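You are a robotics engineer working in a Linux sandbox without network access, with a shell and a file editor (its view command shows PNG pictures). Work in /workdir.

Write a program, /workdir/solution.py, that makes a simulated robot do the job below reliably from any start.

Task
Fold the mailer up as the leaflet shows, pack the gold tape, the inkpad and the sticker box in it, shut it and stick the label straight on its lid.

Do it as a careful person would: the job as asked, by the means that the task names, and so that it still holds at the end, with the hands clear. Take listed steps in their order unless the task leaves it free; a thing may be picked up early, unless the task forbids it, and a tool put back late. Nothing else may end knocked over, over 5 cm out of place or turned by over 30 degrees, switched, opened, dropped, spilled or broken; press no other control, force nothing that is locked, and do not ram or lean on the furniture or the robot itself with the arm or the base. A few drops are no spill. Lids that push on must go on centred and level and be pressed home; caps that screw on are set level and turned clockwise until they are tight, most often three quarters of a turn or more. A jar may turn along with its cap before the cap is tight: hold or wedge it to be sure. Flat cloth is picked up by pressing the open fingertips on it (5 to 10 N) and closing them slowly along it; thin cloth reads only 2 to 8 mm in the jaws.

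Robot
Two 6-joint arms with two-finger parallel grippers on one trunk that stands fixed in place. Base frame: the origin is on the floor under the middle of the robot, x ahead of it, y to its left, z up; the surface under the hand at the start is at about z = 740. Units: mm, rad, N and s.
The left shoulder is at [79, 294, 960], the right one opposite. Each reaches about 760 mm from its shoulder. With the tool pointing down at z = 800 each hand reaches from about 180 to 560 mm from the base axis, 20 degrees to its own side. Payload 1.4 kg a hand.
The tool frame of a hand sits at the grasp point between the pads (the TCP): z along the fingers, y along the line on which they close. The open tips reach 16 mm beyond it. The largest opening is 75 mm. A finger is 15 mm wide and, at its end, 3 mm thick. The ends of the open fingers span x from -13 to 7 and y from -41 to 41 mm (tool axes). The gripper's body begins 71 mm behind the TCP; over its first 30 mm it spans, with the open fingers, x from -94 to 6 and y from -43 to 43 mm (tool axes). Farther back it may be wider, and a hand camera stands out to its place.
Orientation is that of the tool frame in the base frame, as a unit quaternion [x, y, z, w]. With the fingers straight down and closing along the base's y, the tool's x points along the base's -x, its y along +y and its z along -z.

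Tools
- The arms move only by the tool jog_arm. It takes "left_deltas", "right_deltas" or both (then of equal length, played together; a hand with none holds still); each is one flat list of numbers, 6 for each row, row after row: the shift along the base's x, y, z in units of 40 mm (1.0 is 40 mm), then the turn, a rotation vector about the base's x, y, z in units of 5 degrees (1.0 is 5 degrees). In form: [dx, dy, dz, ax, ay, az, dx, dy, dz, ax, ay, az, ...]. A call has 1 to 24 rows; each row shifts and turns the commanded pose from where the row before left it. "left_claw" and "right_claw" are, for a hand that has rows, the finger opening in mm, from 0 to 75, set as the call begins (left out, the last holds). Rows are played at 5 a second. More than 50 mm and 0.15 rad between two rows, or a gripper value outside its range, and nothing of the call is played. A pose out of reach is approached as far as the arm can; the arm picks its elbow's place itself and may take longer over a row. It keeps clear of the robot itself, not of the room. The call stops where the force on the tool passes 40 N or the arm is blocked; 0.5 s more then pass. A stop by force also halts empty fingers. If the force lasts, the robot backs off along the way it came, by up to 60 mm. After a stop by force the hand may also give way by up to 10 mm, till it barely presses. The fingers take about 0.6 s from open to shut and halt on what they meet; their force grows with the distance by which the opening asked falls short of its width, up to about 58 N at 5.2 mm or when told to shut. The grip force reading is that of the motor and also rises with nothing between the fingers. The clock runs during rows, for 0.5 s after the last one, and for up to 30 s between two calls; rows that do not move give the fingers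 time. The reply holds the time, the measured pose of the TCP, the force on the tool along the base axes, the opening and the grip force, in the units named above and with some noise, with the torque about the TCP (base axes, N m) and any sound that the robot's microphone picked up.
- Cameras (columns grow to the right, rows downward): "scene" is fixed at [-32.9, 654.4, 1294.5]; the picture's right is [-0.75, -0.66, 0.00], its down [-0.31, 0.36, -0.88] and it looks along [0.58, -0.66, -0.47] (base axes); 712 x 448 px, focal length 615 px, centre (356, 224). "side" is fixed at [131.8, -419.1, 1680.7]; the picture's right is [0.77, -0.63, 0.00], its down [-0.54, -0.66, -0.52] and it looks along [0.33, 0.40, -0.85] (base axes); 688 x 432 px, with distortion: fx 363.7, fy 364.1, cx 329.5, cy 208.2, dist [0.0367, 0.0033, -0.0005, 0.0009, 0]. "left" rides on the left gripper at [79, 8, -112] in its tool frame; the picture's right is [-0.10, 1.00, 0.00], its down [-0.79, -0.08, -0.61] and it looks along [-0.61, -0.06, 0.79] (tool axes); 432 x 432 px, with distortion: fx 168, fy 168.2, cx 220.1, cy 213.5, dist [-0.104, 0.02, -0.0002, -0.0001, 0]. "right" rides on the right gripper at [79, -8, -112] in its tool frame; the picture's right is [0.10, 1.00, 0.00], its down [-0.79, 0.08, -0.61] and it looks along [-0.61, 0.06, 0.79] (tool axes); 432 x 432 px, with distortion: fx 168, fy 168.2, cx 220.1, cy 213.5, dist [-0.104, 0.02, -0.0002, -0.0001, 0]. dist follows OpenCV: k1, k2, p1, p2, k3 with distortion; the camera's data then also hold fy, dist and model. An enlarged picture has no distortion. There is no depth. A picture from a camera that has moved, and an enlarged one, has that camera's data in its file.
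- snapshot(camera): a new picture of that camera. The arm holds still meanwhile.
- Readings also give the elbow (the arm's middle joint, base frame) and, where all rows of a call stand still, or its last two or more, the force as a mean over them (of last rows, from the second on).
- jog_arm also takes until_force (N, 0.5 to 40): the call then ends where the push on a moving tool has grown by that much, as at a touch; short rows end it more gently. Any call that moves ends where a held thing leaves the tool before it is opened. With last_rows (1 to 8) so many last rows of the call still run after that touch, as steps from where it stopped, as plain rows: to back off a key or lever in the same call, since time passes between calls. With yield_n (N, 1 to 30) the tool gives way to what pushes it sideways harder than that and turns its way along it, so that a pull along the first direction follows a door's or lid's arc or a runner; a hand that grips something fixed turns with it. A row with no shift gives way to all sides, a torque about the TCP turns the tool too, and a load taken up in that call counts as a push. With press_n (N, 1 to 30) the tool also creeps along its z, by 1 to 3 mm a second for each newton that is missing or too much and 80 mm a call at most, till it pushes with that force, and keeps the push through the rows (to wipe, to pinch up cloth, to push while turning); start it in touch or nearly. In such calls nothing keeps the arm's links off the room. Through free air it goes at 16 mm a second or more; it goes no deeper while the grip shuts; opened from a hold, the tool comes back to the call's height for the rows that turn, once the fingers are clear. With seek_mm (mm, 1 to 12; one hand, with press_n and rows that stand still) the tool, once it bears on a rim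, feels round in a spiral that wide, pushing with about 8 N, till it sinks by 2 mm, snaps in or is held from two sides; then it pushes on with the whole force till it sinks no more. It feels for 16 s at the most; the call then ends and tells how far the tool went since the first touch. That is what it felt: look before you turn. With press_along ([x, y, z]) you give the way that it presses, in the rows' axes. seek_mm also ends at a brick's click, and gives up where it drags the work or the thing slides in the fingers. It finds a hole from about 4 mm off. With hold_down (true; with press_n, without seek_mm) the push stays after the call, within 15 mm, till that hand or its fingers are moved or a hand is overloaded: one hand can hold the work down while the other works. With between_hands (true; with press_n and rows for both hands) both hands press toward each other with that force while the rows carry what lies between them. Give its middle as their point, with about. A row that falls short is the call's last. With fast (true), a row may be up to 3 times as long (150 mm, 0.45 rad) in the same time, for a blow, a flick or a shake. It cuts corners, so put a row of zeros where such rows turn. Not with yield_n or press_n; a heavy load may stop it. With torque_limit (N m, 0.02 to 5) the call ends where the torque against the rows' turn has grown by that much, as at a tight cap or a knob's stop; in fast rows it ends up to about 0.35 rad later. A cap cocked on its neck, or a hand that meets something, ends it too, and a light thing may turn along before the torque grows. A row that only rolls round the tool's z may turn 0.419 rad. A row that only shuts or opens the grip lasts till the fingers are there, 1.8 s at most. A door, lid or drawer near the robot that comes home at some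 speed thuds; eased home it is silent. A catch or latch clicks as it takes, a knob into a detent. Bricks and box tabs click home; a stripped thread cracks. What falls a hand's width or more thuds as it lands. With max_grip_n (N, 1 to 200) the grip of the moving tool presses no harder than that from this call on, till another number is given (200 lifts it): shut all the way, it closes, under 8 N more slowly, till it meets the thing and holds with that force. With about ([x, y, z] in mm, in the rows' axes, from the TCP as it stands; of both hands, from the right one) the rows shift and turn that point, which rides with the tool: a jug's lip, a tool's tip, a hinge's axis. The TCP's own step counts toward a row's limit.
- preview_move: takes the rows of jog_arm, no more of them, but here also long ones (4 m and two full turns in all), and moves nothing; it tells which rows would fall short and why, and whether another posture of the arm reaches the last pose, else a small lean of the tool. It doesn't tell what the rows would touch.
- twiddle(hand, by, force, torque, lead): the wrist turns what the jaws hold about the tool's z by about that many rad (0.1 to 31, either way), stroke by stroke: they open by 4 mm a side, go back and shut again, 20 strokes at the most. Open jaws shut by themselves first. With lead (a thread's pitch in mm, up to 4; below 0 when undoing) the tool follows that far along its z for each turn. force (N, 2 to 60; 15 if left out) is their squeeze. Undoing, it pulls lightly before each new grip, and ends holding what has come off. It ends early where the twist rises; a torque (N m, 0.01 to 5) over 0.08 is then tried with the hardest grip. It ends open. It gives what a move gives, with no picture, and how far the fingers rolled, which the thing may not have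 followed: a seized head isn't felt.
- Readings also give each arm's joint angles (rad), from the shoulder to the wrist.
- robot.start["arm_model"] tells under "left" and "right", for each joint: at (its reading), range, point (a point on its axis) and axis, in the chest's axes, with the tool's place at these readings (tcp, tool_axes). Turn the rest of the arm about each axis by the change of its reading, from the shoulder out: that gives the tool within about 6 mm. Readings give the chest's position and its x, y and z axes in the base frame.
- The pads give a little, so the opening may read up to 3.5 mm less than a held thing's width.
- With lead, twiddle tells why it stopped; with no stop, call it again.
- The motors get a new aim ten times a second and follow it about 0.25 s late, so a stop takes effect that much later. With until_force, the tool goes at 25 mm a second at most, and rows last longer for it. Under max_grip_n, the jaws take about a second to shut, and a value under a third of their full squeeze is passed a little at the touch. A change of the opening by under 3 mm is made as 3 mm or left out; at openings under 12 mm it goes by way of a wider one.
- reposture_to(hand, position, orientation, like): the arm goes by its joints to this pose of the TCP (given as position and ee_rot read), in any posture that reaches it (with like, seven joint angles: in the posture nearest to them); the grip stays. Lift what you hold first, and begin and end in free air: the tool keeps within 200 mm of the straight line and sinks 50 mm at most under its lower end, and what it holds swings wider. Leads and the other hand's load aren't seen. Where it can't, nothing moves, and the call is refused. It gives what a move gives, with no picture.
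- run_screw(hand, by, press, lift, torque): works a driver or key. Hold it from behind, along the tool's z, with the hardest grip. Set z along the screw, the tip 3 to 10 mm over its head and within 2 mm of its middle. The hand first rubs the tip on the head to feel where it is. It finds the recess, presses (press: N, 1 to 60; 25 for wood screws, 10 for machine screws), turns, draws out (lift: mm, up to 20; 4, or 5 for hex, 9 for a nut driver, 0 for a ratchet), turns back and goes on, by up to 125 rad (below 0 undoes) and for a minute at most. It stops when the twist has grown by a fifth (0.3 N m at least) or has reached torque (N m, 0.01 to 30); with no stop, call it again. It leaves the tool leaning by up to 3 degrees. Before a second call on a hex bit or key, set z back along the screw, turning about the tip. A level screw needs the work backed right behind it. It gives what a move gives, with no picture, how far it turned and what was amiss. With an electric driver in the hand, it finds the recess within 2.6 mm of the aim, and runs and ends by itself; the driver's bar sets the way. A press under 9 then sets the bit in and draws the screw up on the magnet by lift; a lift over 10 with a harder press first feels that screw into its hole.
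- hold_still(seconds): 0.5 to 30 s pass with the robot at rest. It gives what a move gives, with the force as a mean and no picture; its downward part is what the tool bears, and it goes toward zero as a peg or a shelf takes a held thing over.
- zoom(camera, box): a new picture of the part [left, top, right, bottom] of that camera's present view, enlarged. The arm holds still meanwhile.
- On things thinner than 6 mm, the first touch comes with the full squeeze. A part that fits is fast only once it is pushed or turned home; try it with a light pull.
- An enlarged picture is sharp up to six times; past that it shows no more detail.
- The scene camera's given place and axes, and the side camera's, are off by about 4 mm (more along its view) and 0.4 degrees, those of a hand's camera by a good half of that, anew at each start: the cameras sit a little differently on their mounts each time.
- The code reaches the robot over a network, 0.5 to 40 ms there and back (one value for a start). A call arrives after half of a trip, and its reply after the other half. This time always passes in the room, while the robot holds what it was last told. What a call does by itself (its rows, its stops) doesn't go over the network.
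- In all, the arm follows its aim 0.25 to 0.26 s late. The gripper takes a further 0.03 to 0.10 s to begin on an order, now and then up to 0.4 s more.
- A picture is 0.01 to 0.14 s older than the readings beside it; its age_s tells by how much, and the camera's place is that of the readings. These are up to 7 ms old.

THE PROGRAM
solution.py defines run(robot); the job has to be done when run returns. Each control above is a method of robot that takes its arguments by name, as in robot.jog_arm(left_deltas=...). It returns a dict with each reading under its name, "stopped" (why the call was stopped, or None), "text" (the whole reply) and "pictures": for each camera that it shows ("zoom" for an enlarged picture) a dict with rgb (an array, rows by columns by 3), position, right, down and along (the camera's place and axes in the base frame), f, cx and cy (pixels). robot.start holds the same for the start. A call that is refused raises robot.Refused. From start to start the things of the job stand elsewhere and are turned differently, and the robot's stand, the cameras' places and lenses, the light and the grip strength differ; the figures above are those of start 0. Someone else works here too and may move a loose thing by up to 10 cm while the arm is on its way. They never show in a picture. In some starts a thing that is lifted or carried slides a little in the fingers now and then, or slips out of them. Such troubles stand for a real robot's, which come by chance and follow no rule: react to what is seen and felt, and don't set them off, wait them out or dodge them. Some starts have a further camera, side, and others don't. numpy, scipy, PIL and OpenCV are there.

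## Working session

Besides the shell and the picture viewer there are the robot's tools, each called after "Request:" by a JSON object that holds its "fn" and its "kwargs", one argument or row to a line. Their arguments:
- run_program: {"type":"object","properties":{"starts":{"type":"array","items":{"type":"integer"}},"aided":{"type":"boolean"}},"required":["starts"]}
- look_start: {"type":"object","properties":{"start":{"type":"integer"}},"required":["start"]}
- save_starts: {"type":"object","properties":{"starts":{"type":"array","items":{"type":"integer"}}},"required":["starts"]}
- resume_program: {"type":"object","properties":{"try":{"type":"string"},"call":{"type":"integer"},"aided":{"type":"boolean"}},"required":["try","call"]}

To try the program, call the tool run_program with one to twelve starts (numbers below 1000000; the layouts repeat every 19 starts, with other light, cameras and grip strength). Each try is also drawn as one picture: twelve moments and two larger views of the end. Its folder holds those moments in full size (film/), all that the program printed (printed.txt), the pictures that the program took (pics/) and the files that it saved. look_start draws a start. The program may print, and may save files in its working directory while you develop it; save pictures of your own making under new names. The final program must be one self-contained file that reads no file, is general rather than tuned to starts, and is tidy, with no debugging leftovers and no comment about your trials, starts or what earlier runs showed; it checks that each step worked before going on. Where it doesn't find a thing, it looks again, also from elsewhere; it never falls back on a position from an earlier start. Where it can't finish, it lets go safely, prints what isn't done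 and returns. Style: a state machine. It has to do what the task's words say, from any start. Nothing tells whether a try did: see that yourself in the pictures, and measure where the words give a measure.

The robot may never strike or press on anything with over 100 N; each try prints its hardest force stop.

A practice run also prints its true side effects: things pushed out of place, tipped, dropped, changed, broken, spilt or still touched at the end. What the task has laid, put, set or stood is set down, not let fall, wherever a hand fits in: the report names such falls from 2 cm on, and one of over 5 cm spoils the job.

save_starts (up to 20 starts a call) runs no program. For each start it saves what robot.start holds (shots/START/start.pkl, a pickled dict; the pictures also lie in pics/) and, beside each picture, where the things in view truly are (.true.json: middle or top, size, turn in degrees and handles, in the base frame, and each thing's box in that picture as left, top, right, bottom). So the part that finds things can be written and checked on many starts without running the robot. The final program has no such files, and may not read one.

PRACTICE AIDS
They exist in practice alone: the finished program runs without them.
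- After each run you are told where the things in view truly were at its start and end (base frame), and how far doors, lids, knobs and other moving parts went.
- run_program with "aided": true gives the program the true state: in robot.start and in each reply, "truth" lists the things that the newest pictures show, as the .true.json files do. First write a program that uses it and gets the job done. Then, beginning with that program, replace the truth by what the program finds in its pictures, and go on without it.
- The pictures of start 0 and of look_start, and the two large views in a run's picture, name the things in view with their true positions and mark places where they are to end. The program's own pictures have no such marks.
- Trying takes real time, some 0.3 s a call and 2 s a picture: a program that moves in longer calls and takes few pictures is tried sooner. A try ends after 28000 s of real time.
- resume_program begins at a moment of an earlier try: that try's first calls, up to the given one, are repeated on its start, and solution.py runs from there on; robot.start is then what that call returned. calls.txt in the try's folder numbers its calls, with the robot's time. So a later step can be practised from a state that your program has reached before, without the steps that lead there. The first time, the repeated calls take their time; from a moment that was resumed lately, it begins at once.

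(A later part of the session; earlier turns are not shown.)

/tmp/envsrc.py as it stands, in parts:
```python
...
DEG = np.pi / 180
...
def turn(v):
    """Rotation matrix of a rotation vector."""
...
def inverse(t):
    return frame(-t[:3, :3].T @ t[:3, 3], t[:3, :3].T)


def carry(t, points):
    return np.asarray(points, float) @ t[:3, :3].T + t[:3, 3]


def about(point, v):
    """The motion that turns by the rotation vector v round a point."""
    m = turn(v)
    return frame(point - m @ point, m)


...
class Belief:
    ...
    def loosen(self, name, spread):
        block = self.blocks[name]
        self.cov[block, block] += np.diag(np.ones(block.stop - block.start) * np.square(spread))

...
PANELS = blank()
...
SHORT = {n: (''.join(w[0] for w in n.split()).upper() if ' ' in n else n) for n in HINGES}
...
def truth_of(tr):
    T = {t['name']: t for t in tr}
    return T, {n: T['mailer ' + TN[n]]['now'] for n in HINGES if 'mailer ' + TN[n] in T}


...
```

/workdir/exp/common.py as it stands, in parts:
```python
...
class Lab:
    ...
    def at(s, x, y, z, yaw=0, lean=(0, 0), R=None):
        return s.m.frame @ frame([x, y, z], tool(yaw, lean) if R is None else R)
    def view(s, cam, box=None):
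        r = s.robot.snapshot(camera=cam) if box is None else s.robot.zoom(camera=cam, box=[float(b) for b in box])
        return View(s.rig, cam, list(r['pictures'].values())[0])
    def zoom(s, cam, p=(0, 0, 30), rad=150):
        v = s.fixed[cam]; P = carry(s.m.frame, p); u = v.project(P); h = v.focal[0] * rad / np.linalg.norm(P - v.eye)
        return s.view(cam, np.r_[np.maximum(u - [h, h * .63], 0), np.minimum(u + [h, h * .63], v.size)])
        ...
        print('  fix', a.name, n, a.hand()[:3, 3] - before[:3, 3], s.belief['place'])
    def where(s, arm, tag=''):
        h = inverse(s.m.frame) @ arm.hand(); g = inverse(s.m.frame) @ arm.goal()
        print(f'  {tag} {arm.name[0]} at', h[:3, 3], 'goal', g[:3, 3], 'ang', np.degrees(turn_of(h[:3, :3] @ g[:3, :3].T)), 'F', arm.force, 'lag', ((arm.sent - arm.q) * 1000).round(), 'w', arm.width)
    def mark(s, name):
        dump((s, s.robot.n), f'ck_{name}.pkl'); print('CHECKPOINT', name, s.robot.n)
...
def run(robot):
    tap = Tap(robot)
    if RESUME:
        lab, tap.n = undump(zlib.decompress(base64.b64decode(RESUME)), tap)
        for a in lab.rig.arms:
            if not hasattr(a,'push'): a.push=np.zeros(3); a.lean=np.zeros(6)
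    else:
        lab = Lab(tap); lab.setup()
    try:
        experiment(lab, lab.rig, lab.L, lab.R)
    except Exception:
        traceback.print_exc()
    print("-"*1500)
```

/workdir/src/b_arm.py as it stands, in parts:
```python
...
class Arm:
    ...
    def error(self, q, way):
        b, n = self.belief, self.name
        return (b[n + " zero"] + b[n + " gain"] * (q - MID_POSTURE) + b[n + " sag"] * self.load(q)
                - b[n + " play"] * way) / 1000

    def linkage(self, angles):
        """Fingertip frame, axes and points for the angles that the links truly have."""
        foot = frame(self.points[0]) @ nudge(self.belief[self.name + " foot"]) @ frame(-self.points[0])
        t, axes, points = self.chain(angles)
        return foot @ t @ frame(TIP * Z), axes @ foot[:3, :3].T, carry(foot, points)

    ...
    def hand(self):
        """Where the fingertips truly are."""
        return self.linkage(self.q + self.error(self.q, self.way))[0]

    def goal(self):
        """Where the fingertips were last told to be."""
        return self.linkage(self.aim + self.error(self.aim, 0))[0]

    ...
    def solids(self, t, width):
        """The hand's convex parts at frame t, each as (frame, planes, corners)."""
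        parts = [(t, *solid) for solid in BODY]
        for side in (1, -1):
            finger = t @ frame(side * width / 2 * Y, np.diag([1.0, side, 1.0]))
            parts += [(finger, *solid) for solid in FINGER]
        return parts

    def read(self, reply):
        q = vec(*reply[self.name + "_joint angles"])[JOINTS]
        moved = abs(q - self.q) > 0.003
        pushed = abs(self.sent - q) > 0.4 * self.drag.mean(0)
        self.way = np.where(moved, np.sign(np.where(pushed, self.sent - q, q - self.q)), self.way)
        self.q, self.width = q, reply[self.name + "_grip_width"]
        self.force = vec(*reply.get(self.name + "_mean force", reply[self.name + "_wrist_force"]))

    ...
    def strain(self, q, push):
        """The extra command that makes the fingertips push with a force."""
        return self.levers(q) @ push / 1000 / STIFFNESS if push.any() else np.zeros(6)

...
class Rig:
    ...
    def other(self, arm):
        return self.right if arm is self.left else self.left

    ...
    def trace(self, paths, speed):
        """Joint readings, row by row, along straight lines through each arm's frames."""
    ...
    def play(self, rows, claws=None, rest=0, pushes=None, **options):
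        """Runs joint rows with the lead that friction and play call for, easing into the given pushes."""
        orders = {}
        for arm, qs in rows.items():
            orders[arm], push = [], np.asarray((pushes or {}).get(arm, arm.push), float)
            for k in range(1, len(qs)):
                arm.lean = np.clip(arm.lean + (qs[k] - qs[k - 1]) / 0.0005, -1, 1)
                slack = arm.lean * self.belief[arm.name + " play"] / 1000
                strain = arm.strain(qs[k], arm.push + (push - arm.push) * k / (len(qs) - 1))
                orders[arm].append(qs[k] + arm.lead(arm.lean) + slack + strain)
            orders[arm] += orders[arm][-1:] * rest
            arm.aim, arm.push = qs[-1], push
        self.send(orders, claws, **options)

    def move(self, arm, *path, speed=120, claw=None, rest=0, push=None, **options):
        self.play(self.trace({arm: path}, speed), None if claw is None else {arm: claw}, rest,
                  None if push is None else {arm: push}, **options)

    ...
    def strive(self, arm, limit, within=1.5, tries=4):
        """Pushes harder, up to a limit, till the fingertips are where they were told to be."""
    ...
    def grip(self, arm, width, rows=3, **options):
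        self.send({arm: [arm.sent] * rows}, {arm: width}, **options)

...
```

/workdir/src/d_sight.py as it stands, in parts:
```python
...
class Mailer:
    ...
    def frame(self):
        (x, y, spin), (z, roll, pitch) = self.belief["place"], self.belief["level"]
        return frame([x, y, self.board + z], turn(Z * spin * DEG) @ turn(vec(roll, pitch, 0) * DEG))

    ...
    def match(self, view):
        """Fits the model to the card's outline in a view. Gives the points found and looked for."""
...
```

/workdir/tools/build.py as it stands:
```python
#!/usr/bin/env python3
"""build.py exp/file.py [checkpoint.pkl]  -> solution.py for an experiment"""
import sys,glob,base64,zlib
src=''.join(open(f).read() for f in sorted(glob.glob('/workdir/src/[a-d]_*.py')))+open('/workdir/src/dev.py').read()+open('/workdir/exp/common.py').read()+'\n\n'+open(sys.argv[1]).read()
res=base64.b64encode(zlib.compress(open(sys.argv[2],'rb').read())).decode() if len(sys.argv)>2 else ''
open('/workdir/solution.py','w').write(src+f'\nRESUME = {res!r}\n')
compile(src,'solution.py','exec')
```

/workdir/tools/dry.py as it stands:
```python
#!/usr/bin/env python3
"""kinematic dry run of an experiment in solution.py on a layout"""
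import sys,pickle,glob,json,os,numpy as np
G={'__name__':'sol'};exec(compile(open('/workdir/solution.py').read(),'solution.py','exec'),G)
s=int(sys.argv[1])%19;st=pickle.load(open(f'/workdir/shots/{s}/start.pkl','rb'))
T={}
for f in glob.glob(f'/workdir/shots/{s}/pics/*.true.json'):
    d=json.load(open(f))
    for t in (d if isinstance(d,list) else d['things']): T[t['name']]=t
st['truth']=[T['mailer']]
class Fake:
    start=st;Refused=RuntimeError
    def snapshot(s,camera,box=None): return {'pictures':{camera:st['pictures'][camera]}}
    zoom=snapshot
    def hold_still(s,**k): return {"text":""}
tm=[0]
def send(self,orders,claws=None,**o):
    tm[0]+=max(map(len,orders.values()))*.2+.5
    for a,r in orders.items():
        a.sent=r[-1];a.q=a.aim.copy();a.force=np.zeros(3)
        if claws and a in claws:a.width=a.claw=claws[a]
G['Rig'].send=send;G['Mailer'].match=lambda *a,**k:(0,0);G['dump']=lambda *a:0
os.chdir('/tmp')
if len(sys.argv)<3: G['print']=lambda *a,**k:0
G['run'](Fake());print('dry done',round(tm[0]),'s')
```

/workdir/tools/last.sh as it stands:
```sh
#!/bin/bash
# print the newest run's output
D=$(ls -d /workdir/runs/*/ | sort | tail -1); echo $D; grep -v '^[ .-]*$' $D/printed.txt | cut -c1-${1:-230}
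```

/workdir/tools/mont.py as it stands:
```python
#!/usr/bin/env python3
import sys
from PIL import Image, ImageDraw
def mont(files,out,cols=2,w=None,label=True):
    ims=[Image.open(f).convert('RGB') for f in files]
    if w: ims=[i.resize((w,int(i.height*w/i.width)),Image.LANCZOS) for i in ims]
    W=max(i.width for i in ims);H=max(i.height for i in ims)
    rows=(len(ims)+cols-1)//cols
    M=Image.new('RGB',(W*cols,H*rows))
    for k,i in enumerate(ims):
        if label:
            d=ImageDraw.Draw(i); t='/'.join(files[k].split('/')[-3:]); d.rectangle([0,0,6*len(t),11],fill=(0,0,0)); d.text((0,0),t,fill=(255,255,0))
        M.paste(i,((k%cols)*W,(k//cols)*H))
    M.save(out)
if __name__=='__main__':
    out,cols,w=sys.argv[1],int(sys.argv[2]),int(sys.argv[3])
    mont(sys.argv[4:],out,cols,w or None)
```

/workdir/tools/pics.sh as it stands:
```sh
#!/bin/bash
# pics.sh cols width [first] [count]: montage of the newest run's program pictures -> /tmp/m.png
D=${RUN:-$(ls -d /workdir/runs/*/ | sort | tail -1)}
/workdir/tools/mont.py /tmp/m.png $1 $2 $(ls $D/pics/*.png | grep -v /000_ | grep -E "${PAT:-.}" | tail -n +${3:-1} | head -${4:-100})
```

```bash
cd /workdir && tools/last.sh 170; PAT=zoom tools/pics.sh 4 400
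```

```text
/workdir/runs/017_start3/
     [-27.2 170.9  46. ] [ 0.7  0.2 -1.8] [-0. -4. -2.]
# 31 up [0.0, -0.0, 0.1] [411.0, 23.0, 753.0]
# 34 rel [0.0, -0.0, 0.1] [411.0, 23.0, 753.0]
CHECKPOINT set 34
   ! 38 stops so far: 1, the hardest at 40 N
   ! 38 stopped in row 3 (right hand): the force on the tool passed its limit at 40 N (the readings are from after the stop); the commanded pose is now the measured one
Traceback (most recent call last):
  File "solution.py", line 886, in run
    experiment(lab, lab.rig, lab.L, lab.R)
    ~~~~~~~~~~^^^^^^^^^^^^^^^^^^^^^^^^^^^^
  File "solution.py", line 909, in experiment
    rig.move(L, g(215, 4, 60), g(170, 4, 60), *[e(b) for b in range(20, a+1, 10)], speed=80, rest=2); rig.strive(L, 14); W(); S(f'push {a}')
                                                                                                      ~~~~~~~~~~^^^^^^^
  File "solution.py", line 392, in strive
    self.play({arm: [arm.aim] * 3}, None, 1, {arm: push * min(1, limit / np.linalg.norm(push))})
    ~~~~~~~~~^^^^^^^^^^^^^^^^^^^^^^^^^^^^^^^^^^^^^^^^^^^^^^^^^^^^^^^^^^^^^^^^^^^^^^^^^^^^^^^^^^^
  File "solution.py", line 371, in play
    self.send(orders, claws, **options)
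    ~~~~~~~~~^^^^^^^^^^^^^^^^^^^^^^^^^^
  File "solution.py", line 340, in send
    raise Trouble("a move was stopped: %s" % reply["stopped"])
<run_path>.Trouble: a move was stopped: stopped in row 3 (right hand): the force on the tool passed its limit at 40 N (the readings are from after the stop); the commande
```

```bash
cd /workdir && sed -i 's/print("-"\*1500)/pass/' exp/common.py; cat > exp/e1.py <<'EOF'
def experiment(s, rig, L, R):
    def S(t):
        s.zoom('side', (0,130,20), 60); T, A = truth_of(s.robot.truth); print('#', s.robot.n, t, [A.get('left '+n) for n in ('outer','top','inner')], T['mailer']['centre'][:2])
    g = lambda y, z, l=45: s.at(-25, y, z+.5, 0, (0, l)) @ frame(-L.claw/2*Y)
    W = lambda: print(' ', carry(inverse(s.m.frame) @ L.hand(), L.width/2*Y), L.force, L.push)
    rig.move(L, g(195, 10, 30), push=0*Y)
    rig.move(L, g(190, 10, 50), g(180, 20, 50), rest=2, speed=40); W(); S('in')
    rig.move(L, g(170, 25, 50), g(165, 45, 50), rest=2, speed=40); rig.strive(L, 7); W(); S('up')
    rig.move(L, g(185, 20, 50), g(215, 6, 50), push=0*Y, rest=2); S('rel')
    s.mark('set')
    g = lambda y, z, l=45: s.at(0, y, z, 0, (0, l))
    rig.move(L, g(225, 30), claw=0, rest=2); rig.move(L, g(215, 4))
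    for a in (30, 60, 90, 115):
        e = lambda a: g(91 + 44*np.cos(a*DEG) + 3*np.sin(a*DEG), 1.5 + 44*np.sin(a*DEG) - 3*np.cos(a*DEG), 65)
        rig.move(L, g(215, 4, 65), g(170, 4, 65), *[e(b) for b in range(15, a+1, 5)], speed=80, rest=2); rig.strive(L, 6, tries=2); W(); S(f'push {a}')
        rig.move(L, e(a-20), push=0*Y); rig.move(L, g(150, 20, 65), g(215, 10, 65), rest=2); S('rel')
    s.robot.hold_still(seconds=20); S('later')
EOF
tools/build.py exp/e1.py && tools/dry.py 3 && tools/build.py exp/e1.py runs/013_start3/ck_liftB.pkl
```

```text
dry done 50 s
```

```bash
cd /workdir && head -3 runs/013_start3/calls.txt | cut -c1-200; grep -E '^ *(17|18|19|43|44|45)\b' runs/013_start3/calls.txt | cut -c1-100
```

```text
1 3.4 s jog_arm
2 3.4 s zoom
3 3.4 s snapshot
17 18.9 s jog_arm
18 20.4 s jog_arm
19 22.7 s jog_arm
43 43.1 s jog_arm
44 43.1 s zoom
45 44.1 s jog_arm
```

Request:
{"fn": "resume_program", "kwargs": {
  "try": "runs/013_start3",
  "call": 44,
  "aided": true
}}

```text
start 3: the program ran to its end; ended at 56 s after 11 calls; force stops 1, the hardest at 40 N; side effects: swap box is still touched; picture: runs/018_start3/film.png
truly, at the start (base frame, mm): mailer middle [411.0, 23.0, 753.0], turned -89.0 degrees; gold tape middle [512.0, 368.0, 760.0], turned -58.0 degrees; mailer inside top [415.0, 23.0, 755.0], turned -89.0 degrees; inkpad middle [635.0, 299.0, 760.0], turned -61.0 degrees; sticker box middle [556.0, 181.0, 760.0], turned 89.0 degrees; label middle [520.0, -266.0, 827.0], turned -89.0 degrees; mailer right front ear middle [337.0, -88.0, 753.0], turned to -0.0 degrees (shut 90.0, open 0.0); mailer front wall middle [334.0, 21.0, 753.0], turned to 0.0 degrees (shut 90.0, open 0.0); mailer right outer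 wall middle [413.0, -94.0, 753.0], turned to 0.0 degrees (shut 90.0, open 0.0); mailer right wall top middle [413.0, -123.0, 753.0], turned to -0.0 degrees (shut 90.0, open 0.0); mailer right inner wall middle [414.0, -151.0, 753.0], turned to -0.0 degrees (shut 90.0, open 0.0); mailer left front ear middle [334.0, 131.0, 753.0], turned to -0.0 degrees (shut 90.0, open 0.0); mailer right back ear middle [488.0, -86.0, 753.0], turned to 0.0 degrees (shut 90.0, open 0.0); mailer back wall middle [488.0, 24.0, 753.0], turned to -0.0 degrees (shut 90.0, open 0.0); blue project board middle [484.0, 24.0, 746.0], turned -89.0 degrees; mailer left outer wall middle [409.0, 139.0, 753.0], turned to 0.0 degrees (shut 90.0, open 0.0)
truly, at the end (base frame, mm): mailer middle [414.0, -15.0, 753.0], turned -89.0 degrees; gold tape middle [512.0, 368.0, 760.0], turned -58.0 degrees; mailer inside top [418.0, -15.0, 755.0], turned -89.0 degrees; inkpad middle [635.0, 299.0, 760.0], turned -61.0 degrees; sticker box middle [556.0, 181.0, 760.0], turned 89.0 degrees; label middle [520.0, -266.0, 827.0], turned -89.0 degrees; mailer left inner wall middle [410.0, 158.0, 754.0], turned to 0.9 degrees (shut 90.0, open 0.0); mailer left wall top middle [411.0, 130.0, 754.0], turned to 0.6 degrees (shut 90.0, open 0.0); mailer back wall middle [491.0, -13.0, 753.0], turned to 0.0 degrees (shut 90.0, open 0.0); mailer front wall middle [338.0, -17.0, 754.0], turned to 0.1 degrees (shut 90.0, open 0.0); mailer right outer wall middle [417.0, -132.0, 754.0], turned to 0.0 degrees (shut 90.0, open 0.0); blue project board middle [484.0, 24.0, 746.0], turned -89.0 degrees; mailer left outer wall middle [411.0, 101.0, 753.0], turned to -0.0 degrees (shut 90.0, open 0.0); mailer right back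 ear middle [493.0, -123.0, 754.0], turned to 0.1 degrees (shut 90.0, open 0.0); mailer right front ear middle [341.0, -127.0, 754.0], turned to 0.0 degrees (shut 90.0, open 0.0); mailer right wall top middle [418.0, -160.0, 754.0], turned to -0.0 degrees (shut 90.0, open 0.0)
truly, parts that move: mailer right front ear turns from 90 (shut) to 0 (open) degrees: -0 at the start, -0 to -0 on the way, 0 at the end; mailer front wall turns from 90 (shut) to 0 (open) degrees: 0 at the start, 0 to 0.1 on the way, 0.1 at the end; mailer right outer wall turns from 90 (shut) to 0 (open) degrees: 0 at the start, 0 to 0 on the way, 0 at the end; mailer right wall top turns from 90 (shut) to 0 (open) degrees: -0 at the start, -0 to -0 on the way, -0 at the end; mailer right inner wall turns from 90 (shut) to 0 (open) degrees: -0 at the start, -0 to -0 on the way, -0 at the end; mailer left front ear turns from 90 (shut) to 0 (open) degrees: -0 at the start, -0 to -0 on the way, -0 at the end; mailer right back ear turns from 90 (shut) to 0 (open) degrees: 0 at the start, 0 to 0.1 on the way, 0.1 at the end; mailer back wall turns from 90 (shut) to 0 (open) degrees: -0 at the start, -0 to -0 on the way, 0 at the end
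  [-27.6 181.2  17. ] [ 1.9  1.2 -2. ] [0. 0. 0.]
# 47 in [0.2, 1.0, 1.1] [411.0, 22.0]
  [-25.3 165.5  44.6] [ 0.2  1.1 -2.2] [-0.   0.1  0.6]
# 50 up [0.2, 1.0, 1.1] [411.0, 22.0]
# 52 rel [0.2, 1.0, 1.1] [411.0, 22.0]
CHECKPOINT set 52
   ! 55 stops so far: 1, the hardest at 40 N
   ! 55 stopped in row 10 (right hand): the force on the tool passed its limit at 40 N (the readings are from after the stop); the commanded pose is now the measured one
Traceback (most recent call last):
  File "solution.py", line 886, in run
    experiment(lab, lab.rig, lab.L, lab.R)
    ~~~~~~~~~~^^^^^^^^^^^^^^^^^^^^^^^^^^^^
  File "solution.py", line 906, in experiment
    rig.move(L, g(215, 4, 65), g(170, 4, 65), *[e(b) for b in range(15, a+1, 5)], speed=80, rest=2); rig.strive(L, 6, tries=2); W(); S(f'push {a}')
    ~~~~~~~~^^^^^^^^^^^^^^^^^^^^^^^^^^^^^^^^^^^^^^^^^^^^^^^^^^^^^^^^^^^^^^^^^^^^^^^^^^^^^^^^^^^^^^^
  File "solution.py", line 374, in move
    self.play(self.trace({arm: path}, speed), None if claw is None else {arm: claw}, rest,
    ~~~~~~~~~^^^^^^^^^^^^^^^^^^^^^^^^^^^^^^^^^^^^^^^^^^^^^^^^^^^^^^^^^^^^^^^^^^^^^^^^^^^^^
  File "solution.py", line 371, in play
    self.send(orders, claws, **options)
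    ~~~~~~~~~^^^^^^^^^^^^^^^^^^^^^^^^^^
  File "solution.py", line 340, in send
    raise Trouble("a move was stopped: %s" % reply["stopped"])
<run_path>.Trouble: a move was stopped: stopped in row 10 (right hand): the force on the tool passed its limit at 40 N (the readings are from after the stop); the commanded pose is now the measured one
```

```bash
cd /workdir && RUN=runs/013_start3 PAT=zoom tools/pics.sh 3 560 1 6
```

```text
(no output)
```

View /tmp/m.png

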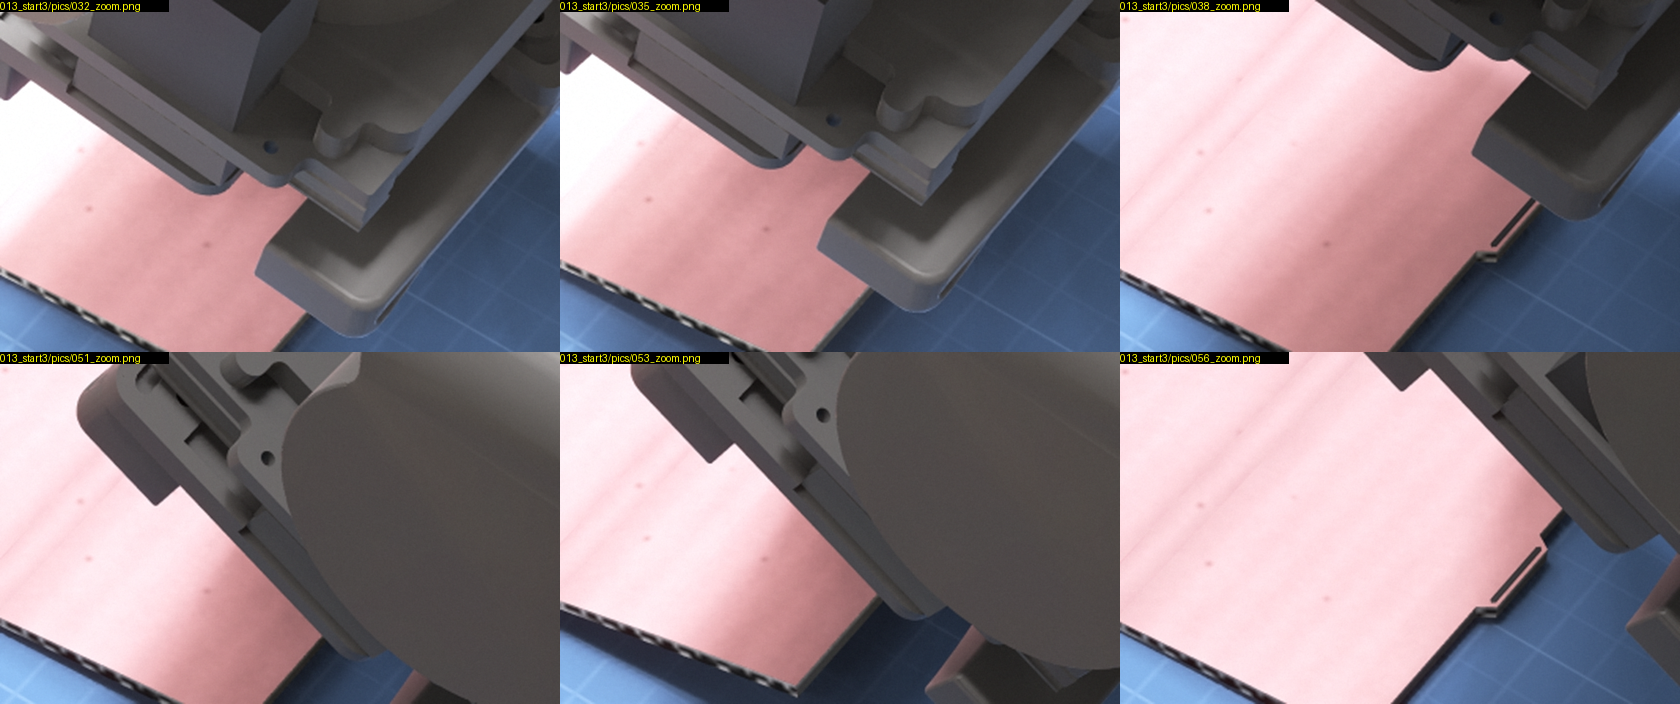

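```bash
cd /workdir && python3 - <<'EOF'
p='exp/e1.py';s=open(p).read()
s=s.replace("g(195, 10, 30), push=0*Y)","g(186, 12, 35), push=-3*Y, speed=20, rest=2); W(); S('0')").replace("rig.move(L, g(190, 10, 50), g(180, 20, 50), rest=2, speed=40)","rig.move(L, g(182, 14, 50), g(176, 20, 50), rest=2, speed=40, push=-1*Y)")
s=s.replace("T['mailer']['centre'][:2])","T['mailer']['centre'][:2]); return A").replace("rest=2); S('rel')\n    s.mark","rest=2)\n    if S('rel').get('left outer', 9) < 2: return\n    s.mark")
open(p,'w').write(s)
EOF
sed -i 's/        traceback.print_exc()/        print(traceback.format_exc().split("\\n")[-2][:300], [f.lineno - experiment.__code__.co_firstlineno + 1 for f in traceback.extract_tb(__import__("sys").exc_info()[2])])/' exp/common.py
tools/build.py exp/e1.py && tools/dry.py 3 1 | tail -2 && tools/build.py exp/e1.py runs/013_start3/ck_liftB.pkl
```

```text
# 24 later [None, None, None] [411.0, 23.0]
dry done 55 s
```

Request:
{"fn": "resume_program", "kwargs": {
  "try": "runs/013_start3",
  "call": 44,
  "aided": true
}}

```text
start 3: the program ran to its end; ended at 57 s after 13 calls; force stops 1, the hardest at 40 N; side effects: swap box is still touched; picture: runs/019_start3/film.png
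truly, at the start (base frame, mm): mailer middle [411.0, 23.0, 753.0], turned -89.0 degrees; gold tape middle [512.0, 368.0, 760.0], turned -58.0 degrees; mailer inside top [415.0, 23.0, 755.0], turned -89.0 degrees; inkpad middle [635.0, 299.0, 760.0], turned -61.0 degrees; sticker box middle [556.0, 181.0, 760.0], turned 89.0 degrees; label middle [520.0, -266.0, 827.0], turned -89.0 degrees; mailer right front ear middle [337.0, -88.0, 753.0], turned to -0.0 degrees (shut 90.0, open 0.0); mailer front wall middle [334.0, 21.0, 753.0], turned to 0.0 degrees (shut 90.0, open 0.0); mailer right outer wall middle [413.0, -94.0, 753.0], turned to 0.0 degrees (shut 90.0, open 0.0); mailer right wall top middle [413.0, -123.0, 753.0], turned to -0.0 degrees (shut 90.0, open 0.0); mailer right inner wall middle [414.0, -151.0, 753.0], turned to -0.0 degrees (shut 90.0, open 0.0); mailer left front ear middle [334.0, 131.0, 753.0], turned to -0.0 degrees (shut 90.0, open 0.0); mailer right back ear middle [488.0, -86.0, 753.0], turned to 0.0 degrees (shut 90.0, open 0.0); mailer back wall middle [488.0, 24.0, 753.0], turned to -0.0 degrees (shut 90.0, open 0.0); blue project board middle [484.0, 24.0, 746.0], turned -89.0 degrees; mailer left outer wall middle [409.0, 139.0, 753.0], turned to 0.0 degrees (shut 90.0, open 0.0)
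truly, at the end (base frame, mm): mailer middle [411.0, 22.0, 753.0], turned -89.0 degrees; gold tape middle [512.0, 368.0, 760.0], turned -58.0 degrees; mailer inside top [415.0, 22.0, 755.0], turned -89.0 degrees; inkpad middle [635.0, 299.0, 760.0], turned -61.0 degrees; sticker box middle [556.0, 181.0, 760.0], turned 89.0 degrees; label middle [520.0, -266.0, 827.0], turned -89.0 degrees; mailer left inner wall middle [408.0, 195.0, 767.0], turned to 1.4 degrees (shut 90.0, open 0.0); mailer left wall top middle [409.0, 167.0, 762.0], turned to 1.3 degrees (shut 90.0, open 0.0); mailer right outer wall middle [413.0, -94.0, 753.0], turned to 0.0 degrees (shut 90.0, open 0.0); blue project board middle [484.0, 24.0, 746.0], turned -89.0 degrees; mailer left outer wall middle [409.0, 139.0, 757.0], turned to 8.5 degrees (shut 90.0, open 0.0); mailer back wall middle [489.0, 24.0, 753.0], turned to 0.0 degrees (shut 90.0, open 0.0); mailer front wall middle [335.0, 21.0, 753.0], turned to 0.0 degrees (shut 90.0, open 0.0); mailer right back ear middle [489.0, -86.0, 753.0], turned to 0.0 degrees (shut 90.0, open 0.0); mailer right wall top middle [414.0, -123.0, 753.0], turned to -0.0 degrees (shut 90.0, open 0.0); mailer right front ear middle [338.0, -88.0, 753.0], turned to 0.0 degrees (shut 90.0, open 0.0)
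truly, parts that move: mailer right front ear turns from 90 (shut) to 0 (open) degrees: -0 at the start, -0 to -0 on the way, 0 at the end; mailer front wall turns from 90 (shut) to 0 (open) degrees: 0 at the start, 0 to 0 on the way, 0 at the end; mailer right outer wall turns from 90 (shut) to 0 (open) degrees: 0 at the start, 0 to 0 on the way, 0 at the end; mailer right wall top turns from 90 (shut) to 0 (open) degrees: -0 at the start, -0 to -0 on the way, -0 at the end; mailer right inner wall turns from 90 (shut) to 0 (open) degrees: -0 at the start, -0 to -0 on the way, -0 at the end; mailer left front ear turns from 90 (shut) to 0 (open) degrees: -0 at the start, -0 to -0 on the way, -0 at the end; mailer right back ear turns from 90 (shut) to 0 (open) degrees: 0 at the start, 0 to 0 on the way, 0 at the end; mailer back wall turns from 90 (shut) to 0 (open) degrees: -0 at the start, -0 to -0 on the way, 0 at the end
  [-25.7 185.9  12.9] [0.3 2.  1.4] [-0. -3. -0.]
# 46 0 [7.6, 5.3, 4.6] [411.0, 22.0]
  [-27.  183.5  13.3] [ 1.6  3.8 -1.1] [-0. -1. -0.]
# 48 in [7.1, 5.1, 4.5] [411.0, 22.0]
  [-26.4 164.5  46.1] [-0.6  0.5 -2.2] [ 0.4 -1.2  2. ]
# 52 up [24.9, 9.1, 7.7] [411.0, 22.0]
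# 54 rel [8.6, 1.3, 1.3] [411.0, 22.0]
CHECKPOINT set 54
   ! 57 stops so far: 1, the hardest at 40 N
   ! 57 stopped in row 7 (left hand): the force on the tool passed its limit at 40 N (the readings are from after the stop); the commanded pose is now the measured one
<run_path>.Trouble: a move was stopped: stopped in row 7 (left hand): the force on the tool passed its limit at 40 N (the readings are from after the stop); the commanded pose is now the measured one [-5, 16, -517, -520, -551]
```

```bash
cd /workdir && python3 - <<'EOF'
p='tools/dry.py';s=open(p).read()
s=s.replace('''        if claws and a in claws:a.width=a.claw=claws[a]
''','''        if claws and a in claws:a.width=a.claw=claws[a]
''')
s=s.replace("G['Rig'].send=send;","""_play=G['Rig'].play
def play(self,rows,claws=None,*A,**K):
    import inspect
    ln=[f.lineno-f.frame.f_code.co_firstlineno+1 for f in inspect.stack() if f.function=='experiment']
    worst=[99,99]
    for k in range(max(map(len,rows.values()))):
        S={}
        for a in self.arms:
            q=rows[a][min(k,len(rows[a])-1)] if a in rows else a.aim
            S[a]=a.solids(a.linkage(q+a.error(q,0))[0],(claws or {}).get(a,a.claw))
            worst[0]=min(worst[0],min(G['carry'](t,c[c[:,2]<-1])[:,2].min() for t,_,c in S[a])-752)
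        for a in self.arms:
            P=np.vstack([G['carry'](t,((c[:,None]+c)/2).reshape(-1,3)) for t,_,c in S[a]])
            for t,pl,_ in S[self.other(a)]: worst[1]=min(worst[1],(G['carry'](G['inverse'](t),P)@pl[:,:3].T+pl[:,3]).max(1).min())
    if worst[0]<5 or worst[1]<8: print('line',ln,'board clearance %.0f, hands %.0f'%tuple(worst))
    return _play(self,rows,claws,*A,**K)
G['Rig'].play=play
G['Rig'].send=send;""")
open(p,'w').write(s)
EOF
cat > exp/e1.py <<'EOF'
def experiment(s, rig, L, R):
    def S(t):
        s.zoom('scene', (0,100,20), 80); T, A = truth_of(s.robot.truth); print('#', s.robot.n, t, [A.get('left '+n) for n in ('outer','top','inner')], T['mailer']['centre'][:2], T['mailer']['tilt']); return A
    W = lambda: print(' ', carry(inverse(s.m.frame) @ L.hand(), L.width/2*Y), L.force, L.push)
    g = lambda y, z, l=45: s.at(0, y, z, 0, (0, l))
    rig.move(L, g(225, 30), claw=0, rest=2); rig.move(L, g(215, 4))
    for a in (45, 70, 90, 110):
        e = lambda a: g(91 + 40*np.cos(a*DEG) + 3*np.sin(a*DEG), 1.5 + 40*np.sin(a*DEG) - 3*np.cos(a*DEG), 60)
        rig.move(L, g(215, 6, 50), g(170, 7, 50), g(150, 22, 60), *[e(b) for b in range(40, a+1, 5)], speed=80, rest=2); rig.strive(L, 7, tries=2); W(); S(f'push {a}')
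        rig.move(L, g(150, 25, 60), push=0*Y); rig.move(L, g(215, 15, 55), rest=2); S('rel')
    s.robot.hold_still(seconds=20); S('later')
EOF
tools/build.py exp/e1.py && tools/dry.py 3 && tools/build.py exp/e1.py runs/019_start3/ck_set.pkl
```

```text
dry done 40 s
```

Request:
{"fn": "resume_program", "kwargs": {
  "try": "runs/019_start3",
  "call": 54,
  "aided": true
}}

```text
start 3: the program ran to its end; ended at 111 s after 32 calls; force stops 0; side effects: swap box is still touched; picture: runs/020_start3/film.png
truly, at the start (base frame, mm): mailer middle [411.0, 23.0, 753.0], turned -89.0 degrees; gold tape middle [512.0, 368.0, 760.0], turned -58.0 degrees; mailer inside top [415.0, 23.0, 755.0], turned -89.0 degrees; inkpad middle [635.0, 299.0, 760.0], turned -61.0 degrees; sticker box middle [556.0, 181.0, 760.0], turned 89.0 degrees; label middle [520.0, -266.0, 827.0], turned -89.0 degrees; mailer right front ear middle [337.0, -88.0, 753.0], turned to -0.0 degrees (shut 90.0, open 0.0); mailer front wall middle [334.0, 21.0, 753.0], turned to 0.0 degrees (shut 90.0, open 0.0); mailer right outer wall middle [413.0, -94.0, 753.0], turned to 0.0 degrees (shut 90.0, open 0.0); mailer right wall top middle [413.0, -123.0, 753.0], turned to -0.0 degrees (shut 90.0, open 0.0); mailer right inner wall middle [414.0, -151.0, 753.0], turned to -0.0 degrees (shut 90.0, open 0.0); mailer left front ear middle [334.0, 131.0, 753.0], turned to -0.0 degrees (shut 90.0, open 0.0); mailer right back ear middle [488.0, -86.0, 753.0], turned to 0.0 degrees (shut 90.0, open 0.0); mailer back wall middle [488.0, 24.0, 753.0], turned to -0.0 degrees (shut 90.0, open 0.0); blue project board middle [484.0, 24.0, 746.0], turned -89.0 degrees; mailer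 left outer wall middle [409.0, 139.0, 753.0], turned to 0.0 degrees (shut 90.0, open 0.0)
truly, at the end (base frame, mm): mailer middle [412.0, 22.0, 753.0], turned -89.0 degrees; gold tape middle [512.0, 368.0, 760.0], turned -58.0 degrees; mailer inside top [416.0, 22.0, 755.0], turned -89.0 degrees; inkpad middle [635.0, 299.0, 760.0], turned -61.0 degrees; sticker box middle [556.0, 181.0, 760.0], turned 89.0 degrees; label middle [520.0, -266.0, 827.0], turned -89.0 degrees; mailer right outer wall middle [414.0, -94.0, 753.0], turned to 0.0 degrees (shut 90.0, open 0.0); blue project board middle [484.0, 24.0, 746.0], turned -89.0 degrees; mailer back wall middle [489.0, 23.0, 753.0], turned to 0.0 degrees (shut 90.0, open 0.0); mailer front wall middle [335.0, 21.0, 753.0], turned to 0.0 degrees (shut 90.0, open 0.0); mailer right back ear middle [489.0, -86.0, 753.0], turned to 0.0 degrees (shut 90.0, open 0.0); mailer right wall top middle [414.0, -123.0, 753.0], turned to -0.0 degrees (shut 90.0, open 0.0); mailer right front ear middle [338.0, -89.0, 753.0], turned to 0.0 degrees (shut 90.0, open 0.0); mailer left inner wall middle [409.0, 159.0, 822.0], turned to 1.4 degrees (shut 90.0, open 0.0); mailer left wall top middle [409.0, 144.0, 798.0], turned to 1.3 degrees (shut 90.0, open 0.0); mailer left outer wall middle [410.0, 128.0, 775.0], turned to 55.3 degrees (shut 90.0, open 0.0)
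truly, parts that move: mailer right front ear turns from 90 (shut) to 0 (open) degrees: -0 at the start, -0 to -0 on the way, 0 at the end; mailer front wall turns from 90 (shut) to 0 (open) degrees: 0 at the start, 0 to 0 on the way, 0 at the end; mailer right outer wall turns from 90 (shut) to 0 (open) degrees: 0 at the start, 0 to 0 on the way, 0 at the end; mailer right wall top turns from 90 (shut) to 0 (open) degrees: -0 at the start, -0 to -0 on the way, -0 at the end; mailer right inner wall turns from 90 (shut) to 0 (open) degrees: -0 at the start, -0 to -0 on the way, -0 at the end; mailer left front ear turns from 90 (shut) to 0 (open) degrees: -0 at the start, -0 to -0 on the way, 0 at the end; mailer right back ear turns from 90 (shut) to 0 (open) degrees: 0 at the start, 0 to 0 on the way, 0 at the end; mailer back wall turns from 90 (shut) to 0 (open) degrees: -0 at the start, -0 to -0 on the way, 0 at the end
  [ -3.5 121.6  24.9] [-0.1  1.7 -4.4] [ 1.5 -0.9  2.5]
# 60 push 45 [39.7, 5.0, 4.5] [411.0, 22.0] 0
# 63 rel [16.8, 1.3, 1.4] [411.0, 22.0] 0
  [ -0.4 109.1  34.5] [ 1.5  1.7 -3.5] [ 1.5 -2.1  4. ]
# 67 push 70 [62.9, 1.4, 1.4] [411.0, 22.0] 0
# 70 rel [27.8, 1.4, 1.3] [411.0, 22.0] 0
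  [ 2.7 93.6 41.7] [ 2.7  3.  -2.2] [ 0.9 -2.6  2.5]
# 74 push 90 [86.2, 1.4, 1.4] [411.0, 22.0] 0
# 77 rel [41.8, 1.4, 1.4] [411.0, 22.0] 0
  [-1.1 79.8 36. ] [ 1.6  2.8 -0.7] [ 0.7 -1.7  3.2]
# 81 push 110 [107.8, 1.3, 1.4] [411.0, 22.0] 0
# 84 rel [55.3, 1.3, 1.4] [411.0, 22.0] 0
# 86 later [55.3, 1.3, 1.4] [412.0, 22.0] 0
```

```bash
cd /workdir
cat > exp/e1.py <<'EOF'
def experiment(s, rig, L, R):
    def S(t):
        s.zoom('scene', (0,60,20), 80); T, A = truth_of(s.robot.truth); print('#', s.robot.n, t, [A.get('left '+n) for n in ('outer','top','inner')], T['mailer']['centre'][:2], T['mailer']['tilt']); return A
    W = lambda: print(' ', carry(inverse(s.m.frame) @ L.hand(), L.width/2*Y), L.force, L.push)
    g = lambda y, z, l=45: s.at(0, y, z, 0, (0, l))
    rig.move(L, g(225, 30), claw=0, rest=2); rig.move(L, g(215, 4))
    e = lambda a: g(91 + 42*np.cos(a*DEG) + 3*np.sin(a*DEG), 1.5 + 42*np.sin(a*DEG) - 3*np.cos(a*DEG), np.interp(a, [90, 170], [60, 15]))
    rig.move(L, g(215, 6, 50), g(170, 7, 50), g(150, 22, 60))
    for a in (108, 108, 130, 150, 175):
        rig.move(L, *[e(b) for b in np.linspace(40, a, 14)], speed=80, rest=2); rig.strive(L, 9, tries=3); W()
        S(f'push {a}')
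        rig.move(L, *[e(b) for b in np.linspace(a, 40, 10)], push=0*Y, rest=2); S('rel')
EOF
tools/build.py exp/e1.py && tools/dry.py 3 && tools/build.py exp/e1.py runs/019_start3/ck_set.pkl
```

```text
dry done 50 s
```

Request:
{"fn": "resume_program", "kwargs": {
  "try": "runs/019_start3",
  "call": 54,
  "aided": true
}}

```text
start 3: the program ran to its end; ended at 105 s after 35 calls; force stops 0; side effects: swap box is still touched; picture: runs/021_start3/film.png
truly, at the start (base frame, mm): mailer middle [411.0, 23.0, 753.0], turned -89.0 degrees; gold tape middle [512.0, 368.0, 760.0], turned -58.0 degrees; mailer inside top [415.0, 23.0, 755.0], turned -89.0 degrees; inkpad middle [635.0, 299.0, 760.0], turned -61.0 degrees; sticker box middle [556.0, 181.0, 760.0], turned 89.0 degrees; label middle [520.0, -266.0, 827.0], turned -89.0 degrees; mailer right front ear middle [337.0, -88.0, 753.0], turned to -0.0 degrees (shut 90.0, open 0.0); mailer front wall middle [334.0, 21.0, 753.0], turned to 0.0 degrees (shut 90.0, open 0.0); mailer right outer wall middle [413.0, -94.0, 753.0], turned to 0.0 degrees (shut 90.0, open 0.0); mailer right wall top middle [413.0, -123.0, 753.0], turned to -0.0 degrees (shut 90.0, open 0.0); mailer right inner wall middle [414.0, -151.0, 753.0], turned to -0.0 degrees (shut 90.0, open 0.0); mailer left front ear middle [334.0, 131.0, 753.0], turned to -0.0 degrees (shut 90.0, open 0.0); mailer right back ear middle [488.0, -86.0, 753.0], turned to 0.0 degrees (shut 90.0, open 0.0); mailer back wall middle [488.0, 24.0, 753.0], turned to -0.0 degrees (shut 90.0, open 0.0); blue project board middle [484.0, 24.0, 746.0], turned -89.0 degrees; mailer left outer wall middle [409.0, 139.0, 753.0], turned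 to 0.0 degrees (shut 90.0, open 0.0)
truly, at the end (base frame, mm): mailer middle [411.0, 22.0, 753.0], turned -89.0 degrees; gold tape middle [512.0, 368.0, 760.0], turned -58.0 degrees; mailer inside top [415.0, 22.0, 755.0], turned -89.0 degrees; inkpad middle [635.0, 299.0, 760.0], turned -61.0 degrees; sticker box middle [556.0, 181.0, 760.0], turned 89.0 degrees; label middle [520.0, -266.0, 827.0], turned -89.0 degrees; mailer left outer wall middle [410.0, 115.0, 779.0], turned to 83.7 degrees (shut 90.0, open 0.0); mailer left wall top middle [410.0, 119.0, 808.0], turned to 1.2 degrees (shut 90.0, open 0.0); mailer left inner wall middle [410.0, 120.0, 836.0], turned to 1.3 degrees (shut 90.0, open 0.0); mailer right outer wall middle [413.0, -95.0, 753.0], turned to 0.0 degrees (shut 90.0, open 0.0); mailer left front ear middle [334.0, 130.0, 753.0], turned to 0.0 degrees (shut 90.0, open 0.0); mailer left back ear middle [485.0, 133.0, 753.0], turned to 0.0 degrees (shut 90.0, open 0.0); blue project board middle [484.0, 24.0, 746.0], turned -89.0 degrees; mailer back wall middle [489.0, 23.0, 753.0], turned to -0.0 degrees (shut 90.0, open 0.0); mailer front wall middle [335.0, 20.0, 753.0], turned to 0.0 degrees (shut 90.0, open 0.0); mailer right back ear middle [489.0, -87.0, 753.0], turned to 0.0 degrees (shut 90.0, open 0.0)
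truly, parts that move: mailer right front ear turns from 90 (shut) to 0 (open) degrees: -0 at the start, -0 to -0 on the way, 0 at the end; mailer front wall turns from 90 (shut) to 0 (open) degrees: 0 at the start, 0 to 0 on the way, 0 at the end; mailer right outer wall turns from 90 (shut) to 0 (open) degrees: 0 at the start, 0 to 0 on the way, 0 at the end; mailer right wall top turns from 90 (shut) to 0 (open) degrees: -0 at the start, -0 to -0 on the way, -0 at the end; mailer right inner wall turns from 90 (shut) to 0 (open) degrees: -0 at the start, -0 to -0 on the way, -0 at the end; mailer left front ear turns from 90 (shut) to 0 (open) degrees: -0 at the start, -0 to -0 on the way, 0 at the end; mailer right back ear turns from 90 (shut) to 0 (open) degrees: 0 at the start, 0 to 0 on the way, 0 at the end; mailer back wall turns from 90 (shut) to 0 (open) degrees: -0 at the start, -0 to -0 on the way, -0 at the end
  [ 0.2 80.5 42.2] [ 0.5  1.8 -1.2] [-0.1 -1.7  1. ]
# 62 push 108 [104.4, 1.3, 1.4] [411.0, 22.0] 0
# 64 rel [56.6, 1.3, 1.4] [411.0, 22.0] 0
  [ 1.2 80.7 42.6] [ 0.8  2.6 -0.8] [-0.1 -1.4  0.5]
# 69 push 108 [104.2, 1.3, 1.4] [411.0, 22.0] 0
# 71 rel [58.3, 1.3, 1.4] [411.0, 22.0] 0
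  [-0.9 66.9 34.9] [ 0.   1.6 -0.7] [0. 0. 0.]
# 73 push 130 [126.7, 1.3, 1.4] [411.0, 22.0] 0
# 75 rel [65.5, 1.3, 1.4] [411.0, 22.0] 0
  [-1.3 56.8 27.8] [-2.   4.2  9.1] [ 1.6 -3.6 -7.1]
# 80 push 150 [140.8, 1.3, 1.4] [411.0, 22.0] 0
# 82 rel [80.5, 1.2, 1.3] [411.0, 22.0] 0
  [-2.  53.2 27.1] [-3.3  8.4 17.9] [ 1.4 -3.3 -8.3]
# 87 push 175 [142.0, 1.2, 1.3] [411.0, 22.0] 0
# 89 rel [83.7, 1.2, 1.3] [411.0, 22.0] 0
```

```bash
cd /workdir
python3 - <<'EOF'
p='exp/common.py';s=open(p).read()
s=s.replace('''    def where(s''','''    def pose(s, arm, x, y, z, yaw=0, back=0, out=0, off=0):
        """mirrored for the right arm; off: the point lies this far along tool y (outward at yaw 0)"""
        k = arm.side
        return s.at(x, k * y, z, k * yaw, (-back, k * out)) @ frame(-k * off * Y)
    def S(s, tag, names='', p=(0, 0, 30), rad=130, cam='side'):
        s.zoom(cam, p, rad) if cam in s.fixed else s.view(cam)
        T, A = truth_of(s.robot.truth); m = T.get('mailer')
        print('#%d' % s.robot.n, tag, ' '.join(f'{SHORT[n]}={a:.0f}' for n, a in A.items() if SHORT[n] in names.split() or (not names and abs(a) > 2)), m and (*m['centre'], m['yaw'] + 90, m['tilt']))
        return A
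    def W(s, a, off=0):
        print('   ', a.name[0], carry(inverse(s.m.frame) @ a.hand(), a.side * off * Y), 'miss', a.hand()[:3, 3] - a.goal()[:3, 3], 'F', a.force.round(), 'w', a.width)
    def where(s''')
open(p,'w').write(s)
EOF
cat > exp/prim.py <<'EOF'
def glide(rig, arm, steps, speed=40, rest=0, claw=None):
    """steps: (frame, push) pairs played in one call"""
    rows, pushes = [arm.aim], [arm.push]
    aim = arm.aim
    for t, push in steps:
        part = rig.trace({arm: [t]}, speed)[arm][1:]
        pushes += list(np.linspace(pushes[-1], push, len(part) + 1)[1:]); rows += part; arm.aim = rows[-1]
    arm.aim = aim
    rig.play({arm: rows}, None if claw is None else {arm: claw}, rest, {arm: np.array(pushes)})

def flick(s, arm, x, edge, hinge, upto, radial=5, lift=1.2, back=5):
    rig = s.rig; r = edge - hinge; out = s.m.frame[:3, 1] * arm.side
    f = lambda y, z: s.pose(arm, x, y, z, 0, 0, 8, 15)
    rig.move(arm, f(edge + 8, 50), f(edge + 7, 8), rest=2, claw=30); s.belief.loosen('place', [1, 1, .3]); s.m.match(s.view(arm.name))
    rig.move(arm, f(edge + 6, 4), f(edge + 5, -3), speed=30, rest=1)
    rig.move(arm, f(edge - 5, -3), speed=30, rest=1); s.W(arm, 15)
    glide(rig, arm, [(f(edge - 1, -3), -radial * out)] + [(f(hinge + r * np.cos(a), r * np.sin(a)), -radial * (np.cos(a) * out + np.sin(a) * Z) + lift * (np.cos(a) * Z - np.sin(a) * out)) for a in np.linspace(2, upto, 8) * DEG], speed=40, rest=1)
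    s.W(arm, 15); s.S('flick', p=(x, arm.side * edge, 10), cam=arm.name)
    rig.move(arm, f(edge + 12, r * np.sin(upto * DEG)), push=0 * X, rest=1)
    return s.S('rel', p=(x, arm.side * edge, 10), cam=arm.name)

def crank(s, arm, wall, upto, back):
    rig = s.rig; x = 74 * (1 if wall == 'back' else -1); h = 87.4; e = 55
    def f(y, z, off): return s.pose(arm, x, y, z, 0, 0, 90 - e, off) @ frame(axes=turn(-back * DEG * Y))
    c, n = np.cos(e * DEG), np.sin(e * DEG)
    rig.move(arm, f(146, 20, 15), f(142, 6, 15), f(120, 7, 15), speed=60, claw=36)
    rig.move(arm, f(h + 22 * c, 1.5 + 22 * n, 5), speed=40, claw=16)
    rig.move(arm, f(h + 22 * c, 1.5 + 22 * n, 0), speed=20, claw=0, rest=3); s.W(arm); s.S('grip', cam=arm.name)
    M = s.m.frame; P = PANELS[wall]; g = arm.goal()
    rig.move(arm, *[about(carry(M, P.pivot), M[:3, :3] @ P.axis * a * DEG) @ g for a in np.linspace(5, upto, 6)], speed=50, rest=4); s.W(arm); s.S('crank', cam=arm.name)
    rig.move(arm, *[about(carry(M, P.pivot), M[:3, :3] @ P.axis * a * DEG) @ g for a in np.linspace(upto, upto * .4, 3)], speed=80)
    rig.grip(arm, 24, 2); rig.move(arm, arm.goal() @ frame(-50 * Z), rest=1); s.S('rel', cam=arm.name)
EOF
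python3 - <<'EOF'
p='/workdir/src/b_arm.py';s=open(p).read()
s=s.replace('''            for k in range(1, len(qs)):
                arm.lean =''','''            push = np.linspace(arm.push, push, len(qs)) if push.ndim == 1 else push
            for k in range(1, len(qs)):
                arm.lean =''').replace("arm.strain(qs[k], arm.push + (push - arm.push) * k / (len(qs) - 1))","arm.strain(qs[k], push[k])").replace("arm.aim, arm.push = qs[-1], push\n","arm.aim, arm.push = qs[-1], push[-1]\n")
open(p,'w').write(s)
p='/workdir/tools/build.py';s=open(p).read()
s=s.replace("+'\\n\\n'+open(sys.argv[1])","+'\\n\\n'+open('/workdir/exp/prim.py').read()+'\\n\\n'+open(sys.argv[1])")
open(p,'w').write(s)
EOF
cat > exp/e1.py <<'EOF'
def experiment(s, rig, L, R):
    A = flick(s, L, -72, 134.7, 87.4, 42)
    if A.get('left front ear', 9) < 5: return
    crank(s, L, 'front', 40, 22)
    A = flick(s, L, 72, 134.7, 87.4, 42)
    if A.get('left back ear', 9) < 5: return
    crank(s, L, 'back', 42, -15)
    s.mark('cranked'); s.S('end')
EOF
tools/build.py exp/e1.py && tools/dry.py 3 1 | grep -v '^#\|^   ' | tail -8 && tools/build.py exp/e1.py runs/010_start3/ck_held.pkl
```

```text
right (0, 0) [0. 0. 0.] [411.  23.   1.]
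left (0, 0) [0. 0. 0.] [411.  23.   1.]
right (0, 0) [0. 0. 0.] [411.  23.   1.]
left (0, 0) [0. 0. 0.] [411.  23.   1.]
right (0, 0) [0. 0. 0.] [411.  23.   1.]
CHECKPOINT cal 10
CHECKPOINT cranked 22
dry done 52 s
```

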